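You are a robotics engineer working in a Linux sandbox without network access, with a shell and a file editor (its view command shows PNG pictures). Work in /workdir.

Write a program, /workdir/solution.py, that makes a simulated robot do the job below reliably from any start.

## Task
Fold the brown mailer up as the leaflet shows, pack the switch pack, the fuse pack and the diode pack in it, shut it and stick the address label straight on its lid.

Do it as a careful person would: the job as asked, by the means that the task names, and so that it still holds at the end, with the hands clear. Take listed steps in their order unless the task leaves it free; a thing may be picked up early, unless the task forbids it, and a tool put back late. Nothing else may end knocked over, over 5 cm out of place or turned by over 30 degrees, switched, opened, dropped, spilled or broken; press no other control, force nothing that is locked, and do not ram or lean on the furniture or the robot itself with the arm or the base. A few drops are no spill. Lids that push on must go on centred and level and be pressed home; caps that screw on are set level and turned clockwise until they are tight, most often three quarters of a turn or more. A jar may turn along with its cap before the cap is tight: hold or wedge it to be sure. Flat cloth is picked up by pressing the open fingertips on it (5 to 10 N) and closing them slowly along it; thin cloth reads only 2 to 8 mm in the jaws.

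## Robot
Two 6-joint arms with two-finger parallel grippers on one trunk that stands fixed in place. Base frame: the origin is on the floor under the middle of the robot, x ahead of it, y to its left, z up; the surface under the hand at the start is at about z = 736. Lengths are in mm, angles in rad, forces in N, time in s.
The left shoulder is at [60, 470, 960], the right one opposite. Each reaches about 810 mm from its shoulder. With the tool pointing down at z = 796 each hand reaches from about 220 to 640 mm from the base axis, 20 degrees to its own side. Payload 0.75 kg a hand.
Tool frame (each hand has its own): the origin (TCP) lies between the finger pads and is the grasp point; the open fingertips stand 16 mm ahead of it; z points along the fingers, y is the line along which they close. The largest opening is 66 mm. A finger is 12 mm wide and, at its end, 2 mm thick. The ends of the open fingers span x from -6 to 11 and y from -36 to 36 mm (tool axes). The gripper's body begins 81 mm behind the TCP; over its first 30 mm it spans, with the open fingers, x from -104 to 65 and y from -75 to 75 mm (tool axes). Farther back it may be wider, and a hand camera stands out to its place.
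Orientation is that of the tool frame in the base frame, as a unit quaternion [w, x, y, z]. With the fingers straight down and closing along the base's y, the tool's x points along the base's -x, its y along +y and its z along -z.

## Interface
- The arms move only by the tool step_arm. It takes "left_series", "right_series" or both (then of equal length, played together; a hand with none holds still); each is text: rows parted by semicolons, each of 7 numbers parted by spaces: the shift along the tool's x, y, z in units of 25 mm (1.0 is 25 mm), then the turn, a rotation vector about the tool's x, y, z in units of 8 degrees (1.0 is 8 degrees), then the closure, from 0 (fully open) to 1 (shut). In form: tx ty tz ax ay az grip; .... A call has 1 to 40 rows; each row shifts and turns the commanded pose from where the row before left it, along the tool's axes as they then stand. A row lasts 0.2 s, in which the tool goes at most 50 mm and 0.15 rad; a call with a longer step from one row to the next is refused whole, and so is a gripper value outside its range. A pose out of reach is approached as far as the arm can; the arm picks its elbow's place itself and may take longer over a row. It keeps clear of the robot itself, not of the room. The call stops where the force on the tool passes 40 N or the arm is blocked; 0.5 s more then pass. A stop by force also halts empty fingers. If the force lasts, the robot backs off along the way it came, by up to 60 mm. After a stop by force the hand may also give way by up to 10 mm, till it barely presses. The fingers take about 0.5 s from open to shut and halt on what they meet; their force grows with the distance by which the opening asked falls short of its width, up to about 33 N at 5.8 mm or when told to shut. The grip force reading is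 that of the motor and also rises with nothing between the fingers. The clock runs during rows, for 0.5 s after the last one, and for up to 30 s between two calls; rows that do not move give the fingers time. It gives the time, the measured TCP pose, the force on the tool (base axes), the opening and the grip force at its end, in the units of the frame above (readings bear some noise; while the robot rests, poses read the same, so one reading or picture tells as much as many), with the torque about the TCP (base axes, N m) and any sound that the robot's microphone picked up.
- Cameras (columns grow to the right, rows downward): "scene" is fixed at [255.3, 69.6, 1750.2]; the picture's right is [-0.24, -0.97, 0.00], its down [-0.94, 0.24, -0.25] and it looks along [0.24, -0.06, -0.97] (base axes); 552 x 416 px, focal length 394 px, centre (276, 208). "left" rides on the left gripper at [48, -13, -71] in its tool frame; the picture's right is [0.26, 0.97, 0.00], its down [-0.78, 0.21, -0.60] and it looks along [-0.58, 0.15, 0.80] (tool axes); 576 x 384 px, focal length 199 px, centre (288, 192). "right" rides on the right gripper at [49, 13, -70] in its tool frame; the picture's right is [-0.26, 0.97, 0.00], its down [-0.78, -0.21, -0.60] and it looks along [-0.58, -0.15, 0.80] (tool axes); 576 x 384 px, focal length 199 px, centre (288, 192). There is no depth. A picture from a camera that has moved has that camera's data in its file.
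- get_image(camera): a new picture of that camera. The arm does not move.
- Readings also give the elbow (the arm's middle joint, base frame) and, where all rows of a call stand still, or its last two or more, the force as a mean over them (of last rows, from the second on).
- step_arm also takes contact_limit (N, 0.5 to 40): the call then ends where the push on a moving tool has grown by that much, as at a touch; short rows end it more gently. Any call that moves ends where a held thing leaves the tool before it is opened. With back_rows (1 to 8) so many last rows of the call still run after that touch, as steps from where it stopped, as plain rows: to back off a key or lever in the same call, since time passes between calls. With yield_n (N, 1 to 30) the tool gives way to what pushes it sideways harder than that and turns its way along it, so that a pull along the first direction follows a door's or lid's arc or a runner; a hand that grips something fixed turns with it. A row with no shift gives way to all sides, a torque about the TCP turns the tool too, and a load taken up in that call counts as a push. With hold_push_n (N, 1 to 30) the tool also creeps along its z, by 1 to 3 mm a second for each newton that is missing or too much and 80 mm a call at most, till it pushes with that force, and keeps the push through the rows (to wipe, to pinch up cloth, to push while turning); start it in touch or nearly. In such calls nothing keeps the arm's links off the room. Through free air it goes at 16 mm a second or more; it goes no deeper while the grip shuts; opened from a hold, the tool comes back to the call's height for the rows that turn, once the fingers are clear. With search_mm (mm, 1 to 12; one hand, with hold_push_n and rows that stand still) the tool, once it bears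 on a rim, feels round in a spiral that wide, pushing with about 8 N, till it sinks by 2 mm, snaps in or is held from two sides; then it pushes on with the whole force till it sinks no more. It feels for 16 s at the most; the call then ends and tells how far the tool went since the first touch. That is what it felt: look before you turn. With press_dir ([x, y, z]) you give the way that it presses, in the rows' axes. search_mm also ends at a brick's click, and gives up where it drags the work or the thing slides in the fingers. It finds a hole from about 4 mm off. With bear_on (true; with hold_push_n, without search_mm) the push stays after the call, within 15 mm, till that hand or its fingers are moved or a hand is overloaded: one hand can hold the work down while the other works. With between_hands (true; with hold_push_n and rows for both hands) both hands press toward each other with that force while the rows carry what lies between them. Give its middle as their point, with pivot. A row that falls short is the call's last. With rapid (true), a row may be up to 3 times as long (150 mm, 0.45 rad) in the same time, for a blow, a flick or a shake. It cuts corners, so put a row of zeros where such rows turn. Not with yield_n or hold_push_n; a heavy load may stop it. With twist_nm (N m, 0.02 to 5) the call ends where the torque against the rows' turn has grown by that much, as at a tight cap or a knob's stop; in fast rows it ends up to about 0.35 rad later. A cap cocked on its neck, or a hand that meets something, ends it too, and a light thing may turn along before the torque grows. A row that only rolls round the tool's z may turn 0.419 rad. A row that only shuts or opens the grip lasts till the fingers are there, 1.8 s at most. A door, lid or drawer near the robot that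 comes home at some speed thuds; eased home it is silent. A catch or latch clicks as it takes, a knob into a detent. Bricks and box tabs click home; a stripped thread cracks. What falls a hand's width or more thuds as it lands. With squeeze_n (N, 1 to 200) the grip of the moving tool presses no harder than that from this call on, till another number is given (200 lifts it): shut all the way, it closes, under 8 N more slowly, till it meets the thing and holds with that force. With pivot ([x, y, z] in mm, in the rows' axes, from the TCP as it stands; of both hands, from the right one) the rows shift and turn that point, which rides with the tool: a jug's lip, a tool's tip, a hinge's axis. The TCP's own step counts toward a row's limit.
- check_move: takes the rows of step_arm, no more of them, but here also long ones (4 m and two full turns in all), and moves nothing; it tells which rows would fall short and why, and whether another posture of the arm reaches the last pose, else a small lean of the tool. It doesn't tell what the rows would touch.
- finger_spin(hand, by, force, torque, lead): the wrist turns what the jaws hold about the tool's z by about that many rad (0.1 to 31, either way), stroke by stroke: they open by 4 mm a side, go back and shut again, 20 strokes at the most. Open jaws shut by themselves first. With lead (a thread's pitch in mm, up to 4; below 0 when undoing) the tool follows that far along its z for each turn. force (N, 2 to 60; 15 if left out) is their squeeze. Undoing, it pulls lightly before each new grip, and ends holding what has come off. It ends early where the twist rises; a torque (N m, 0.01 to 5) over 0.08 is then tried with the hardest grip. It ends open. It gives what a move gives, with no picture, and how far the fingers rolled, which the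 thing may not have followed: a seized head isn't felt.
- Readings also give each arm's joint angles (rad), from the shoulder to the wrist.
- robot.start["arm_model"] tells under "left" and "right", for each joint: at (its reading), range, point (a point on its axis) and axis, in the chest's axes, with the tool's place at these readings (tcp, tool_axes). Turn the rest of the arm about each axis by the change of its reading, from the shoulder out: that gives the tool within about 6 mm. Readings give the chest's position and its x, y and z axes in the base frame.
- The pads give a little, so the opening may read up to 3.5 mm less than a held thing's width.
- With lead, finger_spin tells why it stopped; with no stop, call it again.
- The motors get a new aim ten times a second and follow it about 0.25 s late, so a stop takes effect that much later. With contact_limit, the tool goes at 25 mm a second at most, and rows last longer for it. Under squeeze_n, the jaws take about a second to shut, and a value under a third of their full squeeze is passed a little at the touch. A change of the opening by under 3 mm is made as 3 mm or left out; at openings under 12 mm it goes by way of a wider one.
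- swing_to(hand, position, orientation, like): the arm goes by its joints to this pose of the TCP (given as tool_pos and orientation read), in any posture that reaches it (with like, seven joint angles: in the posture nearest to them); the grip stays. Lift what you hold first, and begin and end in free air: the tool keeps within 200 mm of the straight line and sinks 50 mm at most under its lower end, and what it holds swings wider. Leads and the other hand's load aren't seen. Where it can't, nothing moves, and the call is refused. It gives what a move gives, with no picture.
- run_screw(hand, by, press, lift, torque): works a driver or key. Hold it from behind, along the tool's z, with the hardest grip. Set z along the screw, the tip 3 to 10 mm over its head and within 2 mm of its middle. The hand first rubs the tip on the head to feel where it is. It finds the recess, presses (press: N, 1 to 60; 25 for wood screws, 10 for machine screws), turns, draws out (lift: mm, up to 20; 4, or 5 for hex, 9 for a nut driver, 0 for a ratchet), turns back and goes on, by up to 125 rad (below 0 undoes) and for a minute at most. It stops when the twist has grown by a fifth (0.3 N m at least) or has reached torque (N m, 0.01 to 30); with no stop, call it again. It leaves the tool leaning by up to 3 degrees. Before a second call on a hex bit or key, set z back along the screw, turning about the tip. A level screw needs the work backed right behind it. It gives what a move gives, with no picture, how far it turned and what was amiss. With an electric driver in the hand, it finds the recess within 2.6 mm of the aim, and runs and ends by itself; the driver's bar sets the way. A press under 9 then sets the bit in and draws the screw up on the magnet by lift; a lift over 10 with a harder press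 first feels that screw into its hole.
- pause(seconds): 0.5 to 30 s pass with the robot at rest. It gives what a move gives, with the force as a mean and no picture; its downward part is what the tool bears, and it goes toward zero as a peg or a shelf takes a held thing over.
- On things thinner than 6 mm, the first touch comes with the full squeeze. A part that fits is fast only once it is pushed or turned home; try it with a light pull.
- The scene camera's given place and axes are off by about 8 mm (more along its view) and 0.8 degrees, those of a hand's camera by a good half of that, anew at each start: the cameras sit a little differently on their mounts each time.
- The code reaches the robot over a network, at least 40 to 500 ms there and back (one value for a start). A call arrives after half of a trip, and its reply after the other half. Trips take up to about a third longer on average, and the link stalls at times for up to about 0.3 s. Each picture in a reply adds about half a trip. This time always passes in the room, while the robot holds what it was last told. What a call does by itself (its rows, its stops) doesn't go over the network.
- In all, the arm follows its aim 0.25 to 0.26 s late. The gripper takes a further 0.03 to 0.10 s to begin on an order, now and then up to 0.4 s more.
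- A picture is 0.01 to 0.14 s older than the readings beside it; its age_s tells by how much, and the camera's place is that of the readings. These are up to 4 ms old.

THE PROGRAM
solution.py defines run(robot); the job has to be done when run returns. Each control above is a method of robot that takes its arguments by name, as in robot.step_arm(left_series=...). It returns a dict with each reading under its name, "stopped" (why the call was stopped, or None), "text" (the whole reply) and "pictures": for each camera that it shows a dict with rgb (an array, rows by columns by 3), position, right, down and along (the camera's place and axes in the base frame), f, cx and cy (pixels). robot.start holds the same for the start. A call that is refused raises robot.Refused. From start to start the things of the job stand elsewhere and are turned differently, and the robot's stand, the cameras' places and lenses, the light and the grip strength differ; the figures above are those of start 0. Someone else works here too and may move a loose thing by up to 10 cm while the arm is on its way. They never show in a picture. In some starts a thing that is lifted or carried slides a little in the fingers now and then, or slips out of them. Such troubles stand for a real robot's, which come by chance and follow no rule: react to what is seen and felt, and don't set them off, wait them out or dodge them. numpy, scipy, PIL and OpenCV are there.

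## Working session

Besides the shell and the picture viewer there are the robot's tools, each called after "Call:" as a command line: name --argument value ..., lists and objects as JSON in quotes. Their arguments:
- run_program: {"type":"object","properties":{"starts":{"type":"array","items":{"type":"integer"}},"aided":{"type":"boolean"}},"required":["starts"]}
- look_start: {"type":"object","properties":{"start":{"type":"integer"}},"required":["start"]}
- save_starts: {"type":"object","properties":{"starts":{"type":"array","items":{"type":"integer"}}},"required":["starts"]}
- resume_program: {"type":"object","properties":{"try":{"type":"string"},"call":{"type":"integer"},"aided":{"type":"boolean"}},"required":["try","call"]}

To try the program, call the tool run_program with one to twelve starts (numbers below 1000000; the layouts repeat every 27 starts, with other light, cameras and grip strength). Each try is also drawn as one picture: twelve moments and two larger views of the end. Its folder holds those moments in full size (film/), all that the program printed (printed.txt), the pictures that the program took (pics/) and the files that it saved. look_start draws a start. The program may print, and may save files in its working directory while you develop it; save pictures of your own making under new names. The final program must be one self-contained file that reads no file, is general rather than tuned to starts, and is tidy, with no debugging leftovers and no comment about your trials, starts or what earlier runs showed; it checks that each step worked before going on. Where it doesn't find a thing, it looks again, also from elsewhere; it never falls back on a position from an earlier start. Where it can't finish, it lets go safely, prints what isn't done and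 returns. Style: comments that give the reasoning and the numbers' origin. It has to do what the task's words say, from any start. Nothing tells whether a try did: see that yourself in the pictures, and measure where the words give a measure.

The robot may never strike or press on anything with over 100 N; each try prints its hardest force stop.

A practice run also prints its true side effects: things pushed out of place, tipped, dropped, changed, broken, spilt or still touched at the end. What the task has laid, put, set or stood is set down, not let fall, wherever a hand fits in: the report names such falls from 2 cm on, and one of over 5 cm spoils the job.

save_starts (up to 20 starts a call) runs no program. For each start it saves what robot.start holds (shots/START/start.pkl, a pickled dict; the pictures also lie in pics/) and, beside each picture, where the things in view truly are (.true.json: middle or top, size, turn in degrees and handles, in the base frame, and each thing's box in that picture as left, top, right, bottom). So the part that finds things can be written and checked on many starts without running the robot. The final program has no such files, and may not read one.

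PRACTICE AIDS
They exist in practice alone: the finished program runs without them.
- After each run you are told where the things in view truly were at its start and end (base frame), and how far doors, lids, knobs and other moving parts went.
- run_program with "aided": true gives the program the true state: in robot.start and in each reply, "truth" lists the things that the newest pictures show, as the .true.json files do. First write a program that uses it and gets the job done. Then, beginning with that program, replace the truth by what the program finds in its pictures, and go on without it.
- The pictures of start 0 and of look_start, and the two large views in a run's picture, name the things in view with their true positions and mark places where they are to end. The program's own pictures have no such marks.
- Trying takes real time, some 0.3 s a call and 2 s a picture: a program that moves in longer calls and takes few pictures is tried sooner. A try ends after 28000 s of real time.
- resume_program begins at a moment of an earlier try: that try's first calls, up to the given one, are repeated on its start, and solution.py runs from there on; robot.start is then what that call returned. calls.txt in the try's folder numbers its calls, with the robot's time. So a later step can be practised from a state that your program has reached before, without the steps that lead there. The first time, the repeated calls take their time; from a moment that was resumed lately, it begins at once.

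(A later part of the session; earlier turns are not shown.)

```bash
cd /workdir; cat src/50_room.py src/55_strokes.py src/60_bench.py; cat dev/hooks.py dev/x_cal.py dev/util.py dev/sheet.py build.py
```

```text
# ---------------------------------------------------------------------------
# The other things on the table
# ---------------------------------------------------------------------------

PACKS = {'switch pack': (56.0, 40.0), 'fuse pack': (52.0, 32.0), 'diode pack': (58.0, 36.0)}
PACK_HEIGHT = 16.0
LABEL = (70.0, 46.0)
LABEL_HEIGHT = 75.5
# The label lies on its feeder's front edge; the feeder's middle is this far along the label's y.
FEEDER, FEEDER_BEHIND = (120.0, 120.0), 60.0

# How things look from above: rectangles round one middle, with colours divided by the table's.
WHITE = (1.6, 1.4, 1.25)
LOOKS = {name: [(size, colour), (np.multiply(size, (0.89, 0.74)), WHITE)] for (name, size), colour
         in zip(PACKS.items(), ((0.35, 0.6, 1.05), (1.5, 0.35, 0.27), (0.5, 0.9, 0.48)))}
LOOKS['label'] = [(FEEDER, (0.5, 0.47, 0.45)), (LABEL, WHITE)]


def hues(rgb, brightness):
    """Two colour ratios and the brightness, with the given weight; all are 0 on the table."""
    red, green, blue = np.moveaxis(rgb, 2, 0)
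    grey = rgb.mean(2)
    return np.dstack([(red - blue) / (grey + 0.1), (2 * green - red - blue) / (grey + 0.1), brightness * (grey - 1)])


def spot(view, name, near, spread, yaws, cell):
    """Find a pack or the label by its looks; near is at the height of its top.
    Gives the correlation and the pose of its top."""
    width, brightness = (100, 3.0) if name == 'label' else (80, 0.4)

    def draw(yaw, ticks):
        local = apply(turn(Z, -yaw), np.stack(np.meshgrid(ticks, ticks, [0.0]), -1)[:, :, 0])
        rgb = np.ones(local.shape)
        for size, colour in LOOKS[name]:
            inside = (np.divide(size, 2) - abs(local[..., :2])).min(-1)
            rgb += (colour - rgb) * np.clip(inside / cell + 0.5, 0, 1)[..., None]
        return hues(cv2.GaussianBlur(rgb, (0, 0), 0.8), brightness)

    return best_match(view, hues(view.rgb, brightness), draw, width, np.asarray(near), spread, yaws, cell,
                      cv2.TM_CCOEFF_NORMED)


def disc(radius):
    return cv2.getStructuringElement(cv2.MORPH_ELLIPSE, (2 * int(radius) + 1,) * 2)


def morph(mask, operation, radius):
    return cv2.morphologyEx(mask.astype(np.uint8), operation, disc(radius)) > 0


def rectangle_corners(size, z=0.0):
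    return np.array([(-1, -1, 1), (1, -1, 1), (1, 1, 1), (-1, 1, 1)]) * [size[0] / 2, size[1] / 2, z]


class Room:
    """What hands and mailer have to keep clear of, as plan views with a height each.

    A thing's picture, cast on the table from the scene camera, covers its true
    footprint, so the plans err on the safe side."""

    CELL = 4.0
    XS, YS = np.arange(-200, 1200, CELL), np.arange(-1100, 1100, CELL)
    # The robot's mounting plate ends at this x and z; a turret stands under each shoulder.
    PLATE_X, PLATE_Z, TURRET = 187.0, 833.0, 85.0

    def __init__(self, view, mailer, packs, label):
        self.table_z = mailer.pose[2, 3]
        self.places = np.stack(np.meshgrid(self.XS, self.YS, [self.table_z], indexing='ij'), -1)[:, :, 0]
        pixels = view.project(self.places)
        bare = (cv2.GaussianBlur(abs(view.warmth), (0, 0), 1) < 0.085) & view.table & (view.grey > 0.5)
        plate = self.places[..., 0] < self.PLATE_X
        bare = self.large(morph((view.sample(bare, pixels) > 0.5) & ~plate, cv2.MORPH_OPEN, 2))
        hull = cv2.convexHull(self.places[bare][:, :2].astype(np.float32))
        hull = cv2.approxPolyDP(hull, 6, True)[:, 0]
        sides = np.roll(hull, -1, 0) - hull
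        self.inward = -unit(sides[sides[:, 0].argmin()])  # along the table's left edge
        rightward = self.inward[::-1] * [1, -1]
        self.off_table = self.distances(self.polygon(hull))
        self.from_edge = self.distances(~self.polygon(hull))
        # The table goes on behind the leaflets and to the right of the picture.
        top = self.polygon(np.concatenate([hull + a * self.inward + b * rightward
                                           for a in (0, 500) for b in (0, 500)]))
        known = [mailer.corners(name) for name in NAMES]
        known += [apply(pose, rectangle_corners(PACKS[name])) for name, pose in packs.items()]
        feeder = np.concatenate([apply(label, rectangle_corners(FEEDER, z) + FEEDER_BEHIND * Y)
                                 for z in (0, -LABEL_HEIGHT)])
        known += [feeder, apply(label, rectangle_corners(LABEL))]
        known = np.any([self.polygon(view.ground(view.project(c), self.table_z)) for c in known], 0)
        things = morph(top & ~plate & ~morph(bare, cv2.MORPH_DILATE, 1) & ~morph(known, cv2.MORPH_DILATE, 3),
                       cv2.MORPH_OPEN, 3)
        depth = self.places[..., :2] @ self.inward - (hull @ self.inward).min()
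        turrets = np.any([norm((self.places - s) * LEVEL) < self.TURRET for s in SHOULDER.values()], 0)
        # Small things are as low as the wooden block, large ones as the torch; the leaflets stand at the back.
        self.layers = {'things': (self.distances(things), self.table_z + 40),
                       'large things': (self.distances(self.large(things)), self.table_z + 82),
                       'leaflets': (self.distances(self.large(things & (depth > 400))), self.table_z + 270),
                       'feeder': (self.distances(self.polygon(feeder)), label[2, 3]),
                       'label': (self.distances(self.polygon(apply(label, rectangle_corners(LABEL)))), label[2, 3]),
                       'plate': (self.distances(plate), self.PLATE_Z),
                       'turrets': (self.distances(turrets), 1000.0)}
        self.put_packs(packs)

    def put_packs(self, packs):
        plan = np.zeros(self.places.shape[:2], bool)
        for name, pose in packs.items():
            plan |= self.polygon(apply(pose, rectangle_corners(PACKS[name])))
        self.layers['packs'] = (self.distances(plan), self.table_z + PACK_HEIGHT)

    def polygon(self, points):
        """The plan of the points' convex hull."""
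        cells = np.rint((points[:, :2] - [self.XS[0], self.YS[0]]) / self.CELL).astype(np.int32)
        plan = np.zeros(self.places.shape[:2], np.uint8)
        return cv2.fillConvexPoly(plan, cv2.convexHull(cells[:, ::-1].copy()), 1) > 0

    def large(self, plan):
        """The plan's connected patches of more than 80 cm2."""
        labels, _ = ndimage.label(plan)
        return plan & (np.bincount(labels.ravel())[labels] * self.CELL ** 2 > 8000)

    def distances(self, plan):
        cells = cv2.distanceTransform((~plan).astype(np.uint8), cv2.DIST_L2, cv2.DIST_MASK_PRECISE)
        return np.minimum(cells, 1000) * np.float32(self.CELL)

    def cells(self, points):
        return tuple(np.clip((points[..., k] - ticks[0]) / self.CELL + 0.5, 0, len(ticks) - 1).astype(np.int32)
                     for k, ticks in enumerate((self.XS, self.YS)))

    def clearance(self, balls, layers=None):
        """The least gap between a set of balls and the things in the room."""
        cells, nearest = self.cells(balls), np.inf
        for distances, top in (self.layers[name] for name in layers or self.layers):
            nearest = np.minimum(nearest, distances[cells] ** 2 + np.maximum(balls[..., 2] - top, 0) ** 2)
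        return (np.sqrt(nearest) - balls[..., 3]).min(-1)
# ---------------------------------------------------------------------------
# Strokes: what a hand does, told in the mailer's frame
# ---------------------------------------------------------------------------
# A stroke can be made in many ways, with the hand leaning this way or that.
# All of them are worked out together, so that the arms can take their pick.

DOWN = turn(Y, 180)
ALL_ROUND = np.arange(0, 360, 15)

# axes: the tool's orientation.  spot: where it touches, on the flat blank.  finger: the
# one that touches (+-1, along the tool's y).  follow: the share of a panel's turn that the tool makes too.
Ways = namedtuple('Ways', 'axes spot finger follow cost')
# A pose on a stroke, for each way.  shape is how the mailer is bent by then;
# the hand has to be clear of all its panels but those named in touching.
Key = namedtuple('Key', 'tool gap shape touching speed push wait', defaults=((), 60.0, NO_PUSH, 0.0))


def leaning(azimuth, elevation, roll):
    """The orientation that has the wrist in this direction from the tip.  At roll 180
    the big camera is uppermost; at 90 the finger +1 is, at 270 the finger -1."""
    return turn(Z, azimuth) @ turn(Y, 90 - np.asarray(elevation)) @ DOWN @ turn(Z, -np.asarray(roll))


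def all_ways(spots, azimuths, elevations, rolls, fingers=(1,), follows=(0,)):
    spot, azimuth, elevation, roll, finger, follow = map(np.array, zip(*itertools.product(
        spots, azimuths, elevations, rolls, fingers, follows)))
    return Ways(leaning(azimuth, elevation, roll), spot.astype(float), finger, follow, np.zeros(len(spot)))


def some(ways, index):
    return Ways(*(values[index] for values in ways))


def fingertip(finger, gap):
    return TIP + np.multiply.outer(finger, Y) * gap / 2


def touching(axes, finger, gap, point, toward):
    """The tool pose in which the fingertip's corner that leads in this direction is at the point."""
    lead = np.clip(8 * dot(axes[..., :3, 0], toward), -1, 1)
    return placed(axes, fingertip(finger, gap) + np.multiply.outer(lead, X) * np.ptp(TIP_X) / 2, point)


def backed_off(key, back=30.0, up=12.0):
    return key._replace(tool=shift(up * Z) @ key.tool @ shift(-back * Z), speed=100.0, push=NO_PUSH, wait=0.0)


class Stroke:
    """The ways in which keys_for(shape, ways) leaves the hand clear of table and mailer."""

    def __init__(self, shape, ways, keys_for, also_clear_of=()):
        self.keys_for = keys_for
        keys = keys_for(shape, ways)
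        middle = keys[len(keys) // 2]
        room, alive = np.full(len(ways.cost), np.inf), np.arange(len(ways.cost))
        for key in keys[len(keys) // 2:] + keys[:len(keys) // 2] + [middle._replace(shape=s) for s in also_clear_of]:
            hand = hand_balls(key.gap)
            balls = moved_balls(key.tool[alive], hand)
            gaps = np.minimum(key.shape.distance(balls[..., :3], [n for n in NAMES if n not in key.touching]),
                              balls[..., 2]) - hand[:, 3]
            # The farther from the working tip, the less sure is a ball's place relative to the card.
            wanted = np.clip(0.15 * norm(hand[:, :3] - fingertip(ways.finger[alive], key.gap)[:, None]), 0, 12)
            room[alive] = np.minimum(room[alive], ((gaps + 1) / (wanted + 1)).min(1))
            alive = alive[room[alive] > 0.3]
        self.ways = some(ways._replace(cost=ways.cost + 2 * np.maximum(1 - room, 0)), alive)
        self.keys = [key._replace(tool=key.tool[alive]) for key in keys]

    def single(self, index, shape):
        """The keys of one way, for the mailer's shape as it is known now."""
        return [key._replace(tool=key.tool[0]) for key in self.keys_for(shape, some(self.ways, [index]))]


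def pressing(shape, spots, also_clear_of=()):
    """The shut fingertips come down on one of these spots (in the mailer's frame)."""
    def keys_for(shape, ways):
        on = Key(touching(ways.axes, 1, 0, ways.spot, -Z), 0, shape)
        return [backed_off(on, 20, 25), on]

    ways = all_ways(spots, ALL_ROUND[::2], (43, 54, 68), (90, 135, 180, 225, 270))
    return Stroke(shape, ways, keys_for, also_clear_of)


def flap_length(name):
    panel = PANELS[name]
    return ((panel.outline - panel.hinge[:2]) @ panel.outward[:2]).max()


def spots_on(name, out, along, z=0.0):
    """Points of the blank that far out from a panel's hinge and along it; z = 0 is the underside."""
    panel = PANELS[name]
    return [panel.hinge * LEVEL + o * panel.outward + a * hinge_axis(name) + z * Z
            for o in np.atleast_1d(out) for a in along]


def scooping(name, spots, azimuths, elevations):
    """Ways with the hand open and leaning outward, where the lower finger does the work."""
    ways = all_ways(spots, heading(PANELS[name].outward) + np.array(azimuths), elevations, (90, 270))
    askew = 1 + dot(unit(ways.axes[:, :3, 2] * LEVEL), PANELS[name].outward)
    return ways._replace(finger=-np.sign(ways.axes[:, 2, 1]), cost=4 * askew)


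def prying(shape, name, along, goal=42.0, force=10.0, speed=50.0):
    """Raise a flap that lies flat.  No finger gets under 3 mm card on a table, but one
    that presses on the cut edge, toward the hinge, carries it up by friction."""
    def keys_for(shape, ways):
        def key(angle, out, **more):
            frame = shape.bent({name: angle}).frame[name]
            inward = -rotate(frame, PANELS[name].outward)
            tool = touching(ways.axes, ways.finger, OPEN, apply(frame, ways.spot) - out * inward, inward)
            return Key(tool, OPEN, shape, (name,), push=force * inward * (out <= 0), **more)

        beside, off = key(0, 1.5), key(goal, 8)
        return ([backed_off(beside, 10, 25), beside]
                + [key(angle, 0, speed=speed) for angle in np.linspace(goal / 3, goal, 3)] + [off, backed_off(off)])

    spots = spots_on(name, flap_length(name), along)
    return Stroke(shape, scooping(name, spots, range(-45, 46, 15), (42, 52)), keys_for)


def sweeping(shape, name, ways, goal, gap=0.0, dwell=0.0, lead=6.0, rubbing=(), back_to=0.0):
    """Push a panel's underside, without sliding on it, until the hinges have the goal's
    angles; dwell; then ease off along the same arc, to the share back_to of the way."""
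    def keys_for(shape, ways):
        def key(share, off=0.0):
            bent = shape.bent({n: (1 - share) * shape.angles[n] + share * goal[n] for n in goal})
            frame = bent.frame[name]
            axis = rotate(frame, hinge_axis(next(iter(goal))))
            axes = turn(axis, ways.follow * share * sum(goal[n] - shape.angles[n] for n in goal)) @ ways.axes
            point = apply(frame, ways.spot - off * Z)
            point[:, 2] = np.maximum(point[:, 2], 3.0)
            return Key(touching(axes, ways.finger, gap, point, frame[:3, 2]), gap, bent, rubbing)

        first, last = key(0, lead), key(back_to, lead)
        arc = [key(share) for share in np.linspace(0, 1, 7)[1:]]
        home = [key(share) for share in np.linspace(1, back_to, 5)[1:-1]]
        return [backed_off(first), first, *arc[:-1], arc[-1]._replace(wait=dwell), *home, last, backed_off(last)]

    return Stroke(shape, ways, keys_for)
# ---------------------------------------------------------------------------
# The bench: knowing where things are, and getting about among them
# ---------------------------------------------------------------------------

# With these joints a hand hangs in front of its shoulder, out of the scene camera's way.
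PARKED = np.array([0.0, -0.09, 1.78, 0.0, 1.45, 0.0])
# How large the errors in Arm.set_errors are expected to be, from the robot's description.
ERROR_SIZES = np.repeat([0.03, 0.03, 0.008, 4.0, 0.005, 3.0], 3)


class Bench:
    def __init__(self, robot):
        self.rig = Rig(robot)
        self.random = np.random.default_rng(0)
        self.mailer = self.room = self.label = None
        self.packs = {}  # those still on the table

    @property
    def shape(self):
        return self.mailer.at(np.eye(4))

    # Getting about

    def clearance(self, arm, joints, gap, other_balls):
        balls = arm.balls(joints, gap)
        nearest = np.minimum(self.mailer.distance(balls[..., :3]), balls[..., 2] - self.rig.table_z)
        return np.min([(nearest - balls[..., 3]).min(-1), self.room.clearance(balls),
                       balls_apart(balls, other_balls)], 0)

    def route(self, arm, goal, gap, other_balls, wanted=30.0):
        """Joints that lead to the goal and keep clear of everything, or None.  Detours
        lift the arm at the shoulder near either end and, failing that, stray at random."""
        lift = -np.eye(6)[1]
        detours = [[]] + [[arm.q + a * lift, goal + b * lift] for a, b in
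                          sorted(itertools.product((0.0, 0.12, 0.3, 0.55), repeat=2), key=sum)[1:]]
        stray = self.random.normal(size=(120, 3, 6)) * [0.2, 0.1, 0.25, 0.2, 0.2, 0.2]
        detours += [[arm.q + a + 0.15 * lift, (arm.q + goal) / 2 + b + 0.5 * lift, goal + c + 0.15 * lift]
                    for a, b, c in stray]
        best = (np.inf, None)
        for detour in detours:
            stops = [arm.q, *(np.clip(q, JOINT_LOW, JOINT_HIGH) for q in detour), goal]
            joints = np.concatenate([[arm.q]] + [joint_line(a, b) for a, b in zip(stops, stops[1:])])
            fine = ndimage.zoom(joints, (3, 1), order=1, mode='nearest')
            clear = np.min([self.clearance(arm, fine, g, other_balls) for g in {arm.gap, gap}], 0)
            # Near its ends the route cannot be much clearer than they are.
            way = np.r_[0, np.cumsum(norm(np.diff(arm.tool(fine)[:, :3, 3], axis=0)))]
            needed = np.minimum(wanted, np.minimum(clear[0] + 0.15 * way, clear[-1] + 0.15 * (way[-1] - way)))
            lack = (needed - clear).max()
            if lack < best[0] and clear.min() > min(6, clear[0] - 2, clear[-1] - 2):
                best = (lack, joints[1:])
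                if lack < 3:
                    break
        return best[1]

    def travel(self, goals, wanted=30.0):
        """Bring one or both arms to their goals, each given as (joints, opening)."""
        for order in itertools.permutations(goals):
            standing = {arm: arm.balls(arm.q, arm.gap) for arm in self.rig.arms}
            paths = []
            for arm in order:
                joints = self.route(arm, *goals[arm], standing[self.rig.other(arm)], wanted)
                if joints is None:
                    break
                standing[arm] = arm.balls(*goals[arm])
                paths.append(Path(arm).through(joints, goals[arm][1], NO_PUSH).wait())
            else:
                steps = np.arange(max(len(path.rows) for path in paths))
                swept = [path.arm.balls(np.array([row.q for row in path.rows]).take(steps, 0, mode='clip'), OPEN)
                         for path in paths]
                for together in [paths] if balls_apart(swept[0], swept[-1]).min() > 25 else zip(paths):
                    self.rig.move(*together)
                return
        raise Setback('there is no clear way for the arms')

    def park(self, *arms):
        self.travel({arm: (PARKED, OPEN) for arm in arms or self.rig.arms})

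    def viewpoints(self, arm, target, distances, clear=40.0, elevations=(40, 88)):
        """Random postures in which the hand's camera has the target in the part
        of its picture that the fingers leave free."""
        count = 1500
        axes = leaning(*self.random.uniform([0, elevations[0], 0], [360, elevations[1], 360], (count, 3)).T)
        aim = turn(X, self.random.uniform(-25, -5, count)) @ turn(Y, self.random.uniform(-15, 15, count))
        camera = shift(target) @ axes @ shift(np.outer(self.random.uniform(*distances, count), -Z)) @ aim
        joints = arm.solve(camera @ inverse(arm.mount))
        joints = joints[(joint_margin(joints) > 0.1) & (abs(joints[:, 3]) < 1.6)]
        other = self.rig.other(arm)
        return joints[self.clearance(arm, joints, OPEN, other.balls(other.q, other.gap)) > clear]

    # Finding things

    def survey(self, view):
        """Find the packs, the label and the obstacles in a scene picture taken with the arms parked."""
        z = self.rig.table_z
        found = {name: spot(view, name, (480, 50, z + PACK_HEIGHT), 330, range(0, 180, 10), 3) for name in PACKS}
        score, self.label = spot(view, 'label', (560, 100, z + LABEL_HEIGHT), 280, range(-175, 0, 5), 3)
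        self.packs = {name: pose for name, (score, pose) in found.items()}
        self.room = Room(view, self.mailer, self.packs, self.label)

    def calibrate(self):
        """The flat blank is a target of known shape.  Pictures of it from many postures
        give each arm's errors, the table's height and the scene camera's true pose."""
        rig = self.rig
        scene = rig.view()
        score, self.mailer = search(scene, Mailer(shift([450, -130, rig.table_z])), 300, range(0, 360, 4))
        if score < 0.6:
            raise Setback('the blank is not in sight')
        self.survey(scene)
        sightings = {arm: self.sight_blank(arm) for arm in rig.arms}

        def misfit(x):
            rows = [x[4:]]
            for arm, errors in zip(rig.arms, x[4:].reshape(2, -1)):
                arm.set_errors(errors * ERROR_SIZES)
                readings, cameras, weights = sightings[arm]
                off = twist_of(inverse(lying(*x[:4]) @ cameras) @ arm.tool(readings + arm.zero) @ arm.mount)
                rows.append(np.einsum('nij,nj->ni', weights, off).ravel())
            return np.concatenate(rows)

        first = np.r_[self.mailer.pose[:3, 3], yaw_of(self.mailer.pose), np.zeros(2 * len(ERROR_SIZES))]
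        best = optimize.least_squares(misfit, first, loss='soft_l1', f_scale=2.0).x
        scatter = np.sqrt(np.mean(misfit(best) ** 2))
        for arm in rig.arms:
            arm.q = arm.joints()
        rig.table_z, self.mailer = best[2], Mailer(lying(*best[:4]))
        scene = rig.view()
        self.locate_camera(scene, 40)
        rig.scene_pose = scene.pose = self.mailer.pose @ scene.pose
        self.survey(scene)
        return scatter

    def locate_camera(self, view, spread):
        """Give the view its pose in the flat blank's frame."""
        _, seen = search(view, self.mailer, spread, yaw_of(self.mailer.pose) + np.arange(-10, 11, 2))
        view.pose = inverse(seen.pose) @ view.pose
        return fit_camera(view, Mailer())

    def sight_blank(self, arm, count=11):
        """Joint readings, camera poses in the blank's frame and their weights, from postures far apart."""
        postures = np.concatenate([self.viewpoints(arm, apply(self.mailer.pose, [x, y, 0]), (170, 330), 70, (30, 88))
                                   for x, y in ((0, 0), (0, 140), (-80, 40), (80, 40))])
        chosen = [arm.q]
        for _ in range(count):
            apart = norm((postures[:, None] - chosen) * [3, 3, 3, 1.2, 1.5, 0.6]).min(1)
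            chosen.append(postures[apart.argmax()])
        sightings, chosen = [], chosen[1:]
        while chosen:
            self.travel({arm: (chosen.pop(np.argmin(norm(np.array(chosen) - arm.q))), OPEN)}, wanted=60)
            view = self.rig.view(arm)
            information, fitting = self.locate_camera(view, 70)
            if fitting > 70:
                # The encoders' steps alone leave 1.5 mrad and 0.4 mm.
                doubt = np.linalg.inv(information) + np.diag(np.repeat([0.0015, 0.4], 3) ** 2)
                sightings.append((arm.joints() - arm.zero, view.pose, np.linalg.cholesky(np.linalg.inv(doubt)).T))
        self.park(arm)
        if len(sightings) < 6:
            raise Setback(f'the {arm.name} camera saw too little of the blank')
        return tuple(map(np.array, zip(*sightings)))

    def look(self, *arms):
        """Bring the mailer's pose up to date from the scene camera and these arms' cameras."""
        views = [self.rig.view(arm) for arm in (None, *arms)]
        _, found = search(views[0], self.mailer, 130, yaw_of(self.mailer.pose) + np.arange(-30, 31, 3))
        if norm(found.pose[:3, 3] - self.mailer.pose[:3, 3]) > 8 or abs(yaw_of(inverse(found.pose) @ self.mailer.pose)) > 4:
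            self.mailer = found
        self.mailer, _ = fit_mailer(views[:1], self.mailer, (5, 3, 2))
        self.mailer, fitting = fit_mailer(views, self.mailer)
        return fitting
# ---- development hooks (not part of the final program) ----
import pickle, time, os, sys, traceback, json
np.set_printoptions(suppress=True, linewidth=220, precision=1)
SHORT={'front wall':'F','back wall':'B','right front ear':'RFe','right back ear':'RBe','left front ear':'LFe','left back ear':'LBe','right outer wall':'Ro','right wall top':'Rt','right inner wall':'Ri','left outer wall':'Lo','left wall top':'Lt','left inner wall':'Li','lid':'lid','right wing':'Rw','left wing':'Lw','tuck':'tuck'}
def tname(n): return 'brown mailer '+{'tuck':'tuck flap','right wing':'right lid wing','left wing':'left lid wing'}.get(n,n)
def astr(A): return ' '.join(f'{SHORT[k]}{v:.0f}' for k,v in A.items() if k in SHORT and abs(v)>1.5)
class Spy:
    def __init__(s,robot,n=0):
        s.r=robot; s.start=robot.start; s.Refused=robot.Refused; s.n=n; s.truth={}; s.fresh={}; s.f=open('log.txt','w',buffering=1); s.pk=open('log.pkl','wb'); s.t=0; s.t0=time.time(); s.note(robot.start)
        global SPY; SPY=s
    def note(s,r):
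        s.fresh={t['name']:t for t in r.get('truth') or []}; s.truth.update(s.fresh); s.t=r.get('time',s.t)
    def __getattr__(s,k):
        if k.startswith('__'): raise AttributeError(k)
        def call(**kw):
            r=getattr(s.r,k)(**kw); s.n+=1; s.note(r)
            e={a:b for a,b in r.items() if a!='pictures'}; e.update(n=s.n,call=k,camera=kw.get('camera'))
            pickle.dump(e,s.pk); s.pk.flush()
            if r.get('stopped'): log('STOP',r['stopped'][:150])
            for l in r.get('text','').split('\n'):
                if 'sound' in l or 'short' in l: log('  >>',l[:200])
            return r
        return call
    def angles(s): return {n:s.truth[tname(n)]['now'] for n in NAMES if tname(n) in s.truth}
    def tstr(s):
        m=s.truth.get('brown mailer')
        return (f"M{[int(v) for v in m['centre']]}/{m['yaw']:.0f}/{m['tilt']:.0f} " if m else '')+astr(s.angles())
def log(*a): print(SPY.n,f'{SPY.t:.0f}s',*a,file=SPY.f)
def save(b,tag):
    rig=b.rig
    st=dict(n=SPY.n,truth=SPY.truth,arms=[dict(a.__dict__) for a in rig.arms],rig={k:v for k,v in rig.__dict__.items() if k not in('robot','left','right','arms')},
            pose=b.mailer.pose,angles=b.mailer.angles,room=b.room.__dict__,rest={k:v for k,v in b.__dict__.items() if k not in('rig','mailer','room')})
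    import gzip; pickle.dump(st,gzip.open(f'state_{SPY.n}.gz','wb',1)); log('SAVED',tag)
def load(b):
    """resume: find the saved state whose readings equal robot.start"""
    import gzip,glob
    for f in open('/workdir/dev/resume.txt').read().split():
        st=pickle.load(gzip.open(f'/workdir/runs/{f}.gz'))
        if all(norm(np.subtract(st['arms'][0]['reply'][k],SPY.start[k]))<3 for k in('left_tool_pos','right_tool_pos')) and abs(st['arms'][0]['reply']['time']-SPY.start['time'])<30: break
    else: raise SystemExit('no state matches')
    SPY.n=st['n']; SPY.truth={**st['truth'],**SPY.truth}
    for a,d in zip(b.rig.arms,st['arms']): a.__dict__.update(d)
    b.rig.__dict__.update(st['rig']); b.mailer=Mailer(st['pose'],st['angles']); b.room=Room.__new__(Room); b.room.__dict__.update(st['room']); b.__dict__.update(st['rest'])
def run(robot):
    b=Bench(Spy(robot)); rig=b.rig
    rig.move(*[Path(a).through(joint_line(a.q,PARKED)) for a in rig.arms])
    t=time.process_time(); log('scatter',b.calibrate(),time.process_time()-t); log(b.mailer.pose[:3,3],yaw_of(b.mailer.pose),SPY.tstr(),[SPY.truth[k]['foot_top_z'] for k in ('brown mailer','address label')])
    for a in rig.arms: log(a.zero*1000,twist_of(inverse(a.nominal_mount)@a.mount)*np.repeat([1000,1],3))
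    save(b,'cal')
    raise SystemExit('test')
import sys,pickle,time,json,glob,os; sys.path.insert(0,'/workdir')
from lib import *
from tru import truth
np.set_printoptions(suppress=True,linewidth=200,precision=1)
def pic(f):
    d=json.load(open(f[:-4]+'.json')); d['rgb']=cv2.imread(f)[...,::-1].copy(); return d
def entries(run):
    f=open(f'/workdir/runs/{run}/log.pkl','rb'); L=[]
    while 1:
        try: L.append(pickle.load(f))
        except Exception: return L
def grid(ims,cols,out='/workdir/v/s.png'):
    ims=list(ims); ims+=[0*ims[0]]*(-len(ims)%cols); cv2.imwrite(out,np.vstack([np.hstack(ims[i:i+cols]) for i in range(0,len(ims),cols)])[...,::-1])
import sys,glob,os
from PIL import Image,ImageDraw
def sheet(files,out='/workdir/v/s.png',cols=3,scale=1.0):
    ims=[Image.open(f).convert('RGB') for f in files]
    w=int(max(i.width for i in ims)*scale);h=int(max(i.height for i in ims)*scale)
    W=Image.new('RGB',(w*cols,h*((len(ims)+cols-1)//cols)))
    for k,(i,f) in enumerate(zip(ims,files)):
        i=i.resize((int(i.width*scale),int(i.height*scale)),Image.LANCZOS); ImageDraw.Draw(i).text((3,3),os.path.basename(f),fill=(255,255,0))
        W.paste(i,(w*(k%cols),h*(k//cols)))
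    W.save(out)
if __name__=='__main__':
    sheet(sys.argv[3:],cols=int(sys.argv[1]),scale=float(sys.argv[2]))
"""python3 build.py [devtail.py]: concatenates src/*.py into lib.py and, with a tail or 'final', solution.py"""
import glob,sys
text='\n\n'.join(open(f).read() for f in sorted(glob.glob('/workdir/src/*.py')))
open('/workdir/lib.py','w').write(text)
if len(sys.argv)>1:
    tail='' if sys.argv[1]=='final' else '\n\n'+open('/workdir/dev/hooks.py').read()+'\n\n'+''.join(open(f).read() for f in sys.argv[1:])
    compile(text+tail,'solution.py','exec'); open('/workdir/solution.py','w').write(text+tail)
```

```bash
cd /workdir; cat dev/mot.py; cat tru.py; ls runs; ls runs/024_start1 start0/pics; python3 -c "
from tru import truth
import json
t=truth(0)
for k,v in t.items(): print(k, {a:b for a,b in v.items() if a not in ('name','box')})
" | cut -c1-330 | head -40
```

```text
from base import *
TIP=np.array([3.7,0,15.5])
def wrap(a): return (a+np.pi)%(2*np.pi)-np.pi
def ikn(h,p,R,near):
    q=ik(h,p,R)
    if q is None: return None
    C=[q,q*[1,1,1,1,-1,1]+[0,0,0,np.pi,0,np.pi]]
    C=[near+wrap(c-near) for c in C]
    return min(C,key=lambda c:abs(c-near).sum())
KP=np.array([170,250,230,70,150,25.]); LAG=np.array([[-2,-26,-6,-2,-3,-2],[2,10,6,2,3,2]])*1e-3
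class Arm:
    def __init__(s,b,h,x=None):
        b.arms.append(s); s.b=b; s.h=h; s.x=np.zeros(24) if x is None else x
        s.q=s.read(); s.dir=np.zeros(6); s.g=b.grip[h]; s.F=np.zeros(3); s.at=TIP; s.floor=740
        s.lag=np.array([[-2,-26,-6,-2,-3,-2],[2,10,6,2,3,2]])*1e-3
    def read(s):
        j=np.array(s.b.last[s.h+'_joint angles']); m=1 if s.h=='right' else -1
        q=np.array([m*j[0],j[1]+.19596,j[3]-.19596,m*j[4],j[5],m*j[6]])
        k=ikn(s.h,*s.b.pose(s.h),q)
        return q if k is None or abs(k-q).max()>.01 else (q+k)/2
    def pose(s,q=None):
        q=s.read() if q is None else q
        p,R=fk(s.h,q+s.x[:6]); B=rv(s.x[12:15]); return B@(p-SH[s.h])+SH[s.h]+s.x[15:18]*300,B@R
    def tip(s,at=TIP): p,R=s.pose(); return p+R@at
    def solve(s,p,R,near):
        B=rv(s.x[12:15]); q=ikn(s.h,B.T@(p-SH[s.h]-s.x[15:18]*300)+SH[s.h],B.T@R,near+s.x[:6])
        if q is None: raise RuntimeError(f'{s.h} unreachable {p}')
        return q-s.x[:6]
    def line(s,way,at=TIP,v=20,w=.1,q=None):
        """way: list of (point,R[,g]); point 'at' of the tool follows straight lines"""
        q=s.q if q is None else q; g=s.g; out=[]
        p0,R0=s.pose(q); p0=p0+R0@at
        for wp in way:
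            p1=p0 if wp[0] is None else np.asarray(wp[0],float); R1=R0 if len(wp)<2 or wp[1] is None else wp[1]; g=wp[2] if len(wp)>2 else g
            d=logR(R0.T@R1); n=int(max(1,np.ceil(np.linalg.norm(p1-p0)/v),np.ceil(np.linalg.norm(d)/w)))
            for i in range(1,n+1):
                R=R0@rv(d*i/n); q=s.solve(p0+(p1-p0)*i/n-R@at,R,q); out.append((q,g))
            p0,R0=p1,R1
        return out
    def joint(s,p,R,g=None,at=TIP):
        q1=s.solve(np.asarray(p,float)-R@at,R,s.q); C=[wrap(q1),wrap((q1+s.x[:6])*[1,1,1,1,-1,1]+[0,0,0,np.pi,0,np.pi]-s.x[:6])]
        q1=min(C,key=lambda c:abs(c-s.q).max()+10*(max(abs(c[3]),abs(c[5]))>2.9)+2*(c[4]*s.q[4]<0))
        return s.toq(q1,g)
    def toq(s,q1,g=None):
        for n in range(1,300):
            P=[fk(s.h,s.q+(q1-s.q)*i/n) for i in range(n+1)]
            if all(np.linalg.norm(a[0]-c[0])<28 and np.linalg.norm(logR(a[1].T@c[1]))<.11 for a,c in zip(P,P[1:])) and abs(q1-s.q).max()/n<.2: break
        return [(s.q+(q1-s.q)*i/n,s.g if g is None else g) for i in range(1,n+1)]
    def rows(s,path):
        out=[]
        for q,g in path:
            if max(abs(q[3]),abs(q[5]))>3.02 or not -1.8<q[4]<2.15 or q[1]>1.39 or q[2]>2.88: raise RuntimeError(f'{s.h} joint limit {q}')
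            p,R=s.pose(q)
            if min((p+R@[x,y*(1-g),15.5])[2] for x in(-1,8.5) for y in(-33,33))<s.floor-6: raise RuntimeError(f'{s.h} below table {p}')
            s.dir=np.clip(s.dir+(q-s.q)/.001,-1,1); s.q=q; s.g=g
            p,R,P,A=fk(s.h,q,True); t=p+R@s.at; ff=np.array([a@np.cross(t-o,s.F) for o,a in zip(P,A)])/1000/KP
            out.append(fk(s.h,q+ff+s.lag.mean(0)+s.dir*(s.lag[1]-s.lag[0])/2)+(g,))
        return out
    def run(s,path,hold=1,**kw):
        return s.b.play({s.h:s.rows(path+path[-1:]*hold)},**kw)
    def learn(s):
        m=s.read(); e=ikn(s.h,*s.b.cmd[s.h],m)-m
        if abs(m[4])<.25: e[[3,5]]=0
        for j in range(6):
            if abs(s.dir[j])>.9: k=int(s.dir[j]>0); s.lag[k,j]=np.clip(e[j],LAG[k,j]-.016,LAG[k,j]+.016)
    def settle(s,tol=.8,at=TIP,n=4):
        goal=s.q; p,R=s.pose(goal); t=p+R@at
        for i in range(n):
            s.learn(); err=s.tip(at)-t
            if np.linalg.norm(err)<tol: break
            m=s.read(); s.q=np.where(abs(goal-m)>[.0012,.0012,.0015,.006,.004,.01],m,goal); s.run([(goal,s.g)])
        return s.tip(at)-t
    def go(s,*way,at=TIP,v=20,w=.1,hold=1,**kw): return s.run(s.line(way,at,v,w),hold,**kw)
SHORT={'front wall':'F','back wall':'B','right front ear':'RFe','right back ear':'RBe','left front ear':'LFe','left back ear':'LBe','right outer wall':'Ro','right wall top':'Rt','right inner wall':'Ri','left outer wall':'Lo','left wall top':'Lt','left inner wall':'Li','lid':'lid','right lid wing':'Rw','left lid wing':'Lw','tuck flap':'tuck'}
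def tstr(T):
    T={t['name']:t for t in T} if isinstance(T,list) else T; m=T.get('brown mailer')
    return (f"M{[int(v) for v in m['centre']]}/{m['yaw']:.0f}/{m['tilt']:.0f} " if m else '')+' '.join(f"{v}{T['brown mailer '+k]['now']:.0f}" for k,v in SHORT.items() if 'brown mailer '+k in T)

class Exp:
    def __init__(s,robot,st=7,dz=(3.9,2.8)):
        s.b=b=Bot(robot); CAL=pickle.load(open('/workdir/dev/cal4.pkl','rb'))
        s.L,s.R=[Arm(b,h,CAL[st,h][0]) for h in('left','right')]; s.L.x[17]-=dz[0]/300; s.R.x[17]-=dz[1]/300
        s.Rm=Rz(-96); s.pm=np.array([351,-141,740.5]); s.T={}
    def resume(s,run,n):
        l=[l for l in pickle.load(open(f'/workdir/runs/{run}/log.pkl','rb')) if l['n']==n][0]; s.b.cmd=l['cmd']; s.b.n=n
    def M(s,*p): return s.pm+s.Rm@np.array(p,float)
    def inv(s,p): return s.Rm.T@(p-s.pm)
    def upd(s,cam='scene'):
        s.b.look(cam); m=s.b.truth['brown mailer']; s.pm[:2]=m['centre'][:2]; s.Rm=Rz(m['yaw'])
    def rep(s,t,a=None,at=TIP,cam=None,only=None):
        b=s.b; a=a or s.R
        if cam: b.look(cam)
        w=tstr(b.truth if cam else b.last['truth']).replace(', ',',').split()
        if w and w[0]==s.T: w=w[1:]
        elif w: s.T=w[0]
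        print(b.n,t,s.inv(a.tip(at)),np.round(s.Rm.T@b.last[a.h+'_wrist_force']).astype(int),*[v for v in w if v[0]=='M' or not v.endswith(('-0','F0','B0','e0','o0','t0','i0','d0','w0','k0'))])
K=np.array([0,0,1.])
def ramp(u,e,side):
    """open gripper leaning out along u at elevation e; returns R, tip of lower finger (tool frame)"""
    c,s=np.cos(np.radians(e)),np.sin(np.radians(e)); z=-(c*u+s*K); y=side*(s*u-c*K)
    return np.c_[np.cross(y,z),y,z],np.array([3.7,side*33,15.5])
def lean(u,e,roll=0):
    c,s=np.cos(np.radians(e)),np.sin(np.radians(e)); z=-(c*u+s*K)
    return frame(z,s*u-c*K)@Rz(roll)
def hold(a,p,e=45,N=10,roll=0,u=None,g=1):
    u=unit((SH[a.h]-p)*[1,1,0]) if u is None else u; R=lean(u,e,roll)
    a.run(a.joint(p+[0,0,60],R,g)); a.go((p+[0,0,8],)); a.settle(); a.go((p,),v=3); a.at=TIP; a.F=np.array([0,0,-N*1.]); a.go((None,))
def unhold(a,up=80): a.F=np.zeros(3); a.go((None,)); a.go((a.tip()+[0,0,up],))
def both(L,pl,R,pr,hold=1,**kw):
    n=max(len(pl),len(pr)); f=lambda p:[p[min(i,len(p)-1)] for i in range(n+hold)]
    return L.b.play({L.h:L.rows(f(pl)),R.h:R.rows(f(pr))},**kw)
def low(R,g=1): return min(([x,y*(1-g),15.5] for x in(-1,8.5) for y in(-33,33)),key=lambda p:(R@p)[2])
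def press(a,p,R,N=10,g=1,up=60):
    at=np.array(low(R,g)); a.run(a.joint(p+[0,0,up],R,g,at=at)); a.go((p+[0,0,8],),at=at); a.settle(at=at,tol=1.5); a.go((p,),v=3,at=at); a.at=at; a.F=np.array([0,0,-N*1.]); a.go((None,))
def drag2(e,a,b,d,turn,N=10,c=(0,0),els=(45,60)):
    P=[e.M(*a,3.5),e.M(*b,3.5)]; A=(e.L,e.R); c=e.M(*c,3.5)
    for arm,p,el in zip(A,P,els): press(arm,p,lean(unit((SH[arm.h]-p)*[1,1,0]),el),N)
    e.rep('on',e.L,at=e.L.at); e.rep('on',e.R,at=e.R.at)
    f=lambda p,t: c+Rz(turn*t)@(p-c)+np.r_[d,0]*t; n=int(max(np.linalg.norm(f(p,1)-p) for p in P)/7)+1
    for k in(0,1):
        W=[arm.line([(f(p,(k+i/n*2)/2),) for i in np.linspace(0,n/2,n//2+2)[1:]],at=arm.at) for arm,p in zip(A,P)]
        both(e.L,W[0],e.R,W[1]); e.rep('drag',e.L,at=e.L.at); e.rep('drag',e.R,at=e.R.at)
    want=f(e.pm,1),np.degrees(logR(e.Rm)[2])+turn
    for arm in A: arm.F=np.zeros(3)
    W=[arm.line([(arm.tip()+[0,0,3],),(arm.tip()+[0,0,100],)]) for arm in A]; both(e.L,W[0],e.R,W[1]); e.upd('right'); print('want',*want,'got',e.pm,np.degrees(logR(e.Rm)[2]))
import json,pickle,numpy as np
def truth(s):
    T={}
    for c in ['scene','right','left']:
        for t in json.load(open(f'shots/{s}/pics/000_{c}.true.json'))['things']:
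            T[t['name']]=t
    return T
if __name__=='__main__':
    names={}
    for s in range(27):
        T=truth(s); st=pickle.load(open(f'shots/{s}/start.pkl','rb'))
        f=lambda n: (f"{T[n]['centre'][0]:.0f},{T[n]['centre'][1]:.0f},{T[n]['centre'][2]:.0f}/{T[n]['yaw']:.0f}" if n in T else '-')
        print(s,f('brown mailer'),T['brown mailer']['size'],'|',f('switch pack'),f('fuse pack'),f('diode pack'),'|',f('address label'),st['pictures']['scene']['position'].round(),st['pictures']['scene']['f'])
        m=T['brown mailer']; a=np.radians(m['yaw']); R=np.array([[np.cos(a),np.sin(a),0],[-np.sin(a),np.cos(a),0],[0,0,1]]); c=np.array(m['centre'])
        for n,t in T.items():
            if 'pivot' in t:
                names.setdefault(n,[]).append(np.r_[R@(t['centre']-c),R@(t['pivot']-c),R@t['axis'],R@(t['handles'][0]-c) if 'handles' in t else [0,0,0],t['shut_open'],t['now']])
            else: names.setdefault(n,[]).append(np.r_[t['size']])
    np.set_printoptions(suppress=True,linewidth=200)
    for n,v in names.items(): print(n,len(v),np.mean(v,0).round(1),np.std(v,0).max().round(1))
003_start7
004_start7
005_start2
005_start7
006_start7
007_start7
008_start7
009_start7
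010_start7
012_start7
013_start7
014_start7
015_start7
016_start7
017_start7
018_start7
019_start7
020_start7
021_start0
021_start1
021_start3
021_start4
021_start5
021_start6
022_start7
023_start0
023_start1
023_start2
023_start3
023_start4
023_start5
023_start6
023_start8
024_start1
runs/024_start1:
calls.txt
film
film.png
log.pkl
log.txt
pics
printed.txt
solution.py
state_52.gz

start0/pics:
000_left.json
000_left.png
000_right.json
000_right.png
000_scene.json
000_scene.png
brown mailer {'centre': [406.0, -111.0, 738.0], 'size': [166.0, 103.0, 3.0], 'yaw': -129.0, 'tilt': 0, 'foot_top_z': [736.0, 739.0]}
switch pack {'centre': [404.0, 105.0, 744.0], 'size': [56.0, 40.0, 16.0], 'yaw': 122.0, 'tilt': 0, 'foot_top_z': [736.0, 752.0]}
brown mailer inside {'top': [410.0, -113.0, 739.0], 'size': [122.0, 76.0], 'yaw': -129.0}
fuse pack {'centre': [424.0, 185.0, 744.0], 'size': [52.0, 32.0, 16.0], 'yaw': -158.0, 'tilt': 0, 'foot_top_z': [736.0, 752.0]}
diode pack {'centre': [598.0, 109.0, 744.0], 'size': [58.0, 36.0, 16.0], 'yaw': -28.0, 'tilt': 0, 'foot_top_z': [736.0, 752.0]}
address label {'centre': [674.0, 129.0, 812.0], 'size': [70.0, 46.0, 0.0], 'yaw': -113.0, 'tilt': 0, 'foot_top_z': [811.0, 812.0]}
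brown mailer right front ear {'centre': [279.0, -139.0, 738.0], 'handles': [[271.0, -155.0, 738.0]], 'moves': 'turns', 'axis': [-0.78, 0.63, 0.0], 'pivot': [291.0, -120.0, 738.0], 'now': -0.0, 'shut_open': [90.0, 0.0]}
brown mailer front wall {'centre': [342.0, -59.0, 738.0], 'moves': 'turns', 'axis': [0.63, 0.78, 0.0], 'pivot': [366.0, -79.0, 738.0], 'now': 0.0, 'shut_open': [90.0, 0.0]}
brown mailer right outer wall {'centre': [334.0, -200.0, 738.0], 'moves': 'turns', 'axis': [-0.78, 0.63, 0.0], 'pivot': [354.0, -176.0, 738.0], 'now': -0.0, 'shut_open': [90.0, 0.0]}
brown mailer right wall top {'centre': [312.0, -228.0, 738.0], 'moves': 'turns', 'axis': [-0.78, 0.63, 0.0], 'pivot': [314.0, -225.0, 738.0], 'now': -0.0, 'shut_open': [90.0, 0.0]}
brown mailer left front ear {'centre': [407.0, 20.0, 738.0], 'handles': [[421.0, 31.0, 738.0]], 'moves': 'turns', 'axis': [0.78, -0.63, 0.0], 'pivot': [391.0, 4.0, 738.0], 'now': -0.0, 'shut_open': [90.0, 0.0]}
brown mailer right inner wall {'centre': [291.0, -254.0, 738.0], 'handles': [[276.0, -272.0, 738.0]], 'moves': 'turns', 'axis': [-0.78, 0.63, 0.0], 'pivot': [310.0, -230.0, 738.0], 'now': -0.0, 'shut_open': [90.0, 0.0]}
brown mailer right back ear {'centre': [405.0, -242.0, 738.0], 'handles': [[392.0, -253.0, 738.0]], 'moves': 'turns', 'axis': [-0.78, 0.63, 0.0], 'pivot': [421.0, -226.0, 738.0], 'now': 0.0, 'shut_open': [90.0, 0.0]}
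brown mailer back wall {'centre': [471.0, -163.0, 738.0], 'moves': 'turns', 'axis': [-0.63, -0.78, 0.0], 'pivot': [446.0, -143.0, 738.0], 'now': -0.0, 'shut_open': [90.0, 0.0]}
brown mailer left outer wall {'centre': [479.0, -21.0, 738.0], 'moves': 'turns', 'axis': [0.78, -0.63, 0.0], 'pivot': [459.0, -46.0, 738.0], 'now': -0.0, 'shut_open': [90.0, 0.0]}
brown mailer left wall top {'centre': [501.0, 6.0, 738.0], 'moves': 'turns', 'axis': [0.78, -0.63, 0.0], 'pivot': [498.0, 3.0, 738.0], 'now': -0.0, 'shut_open': [90.0, 0.0]}
```

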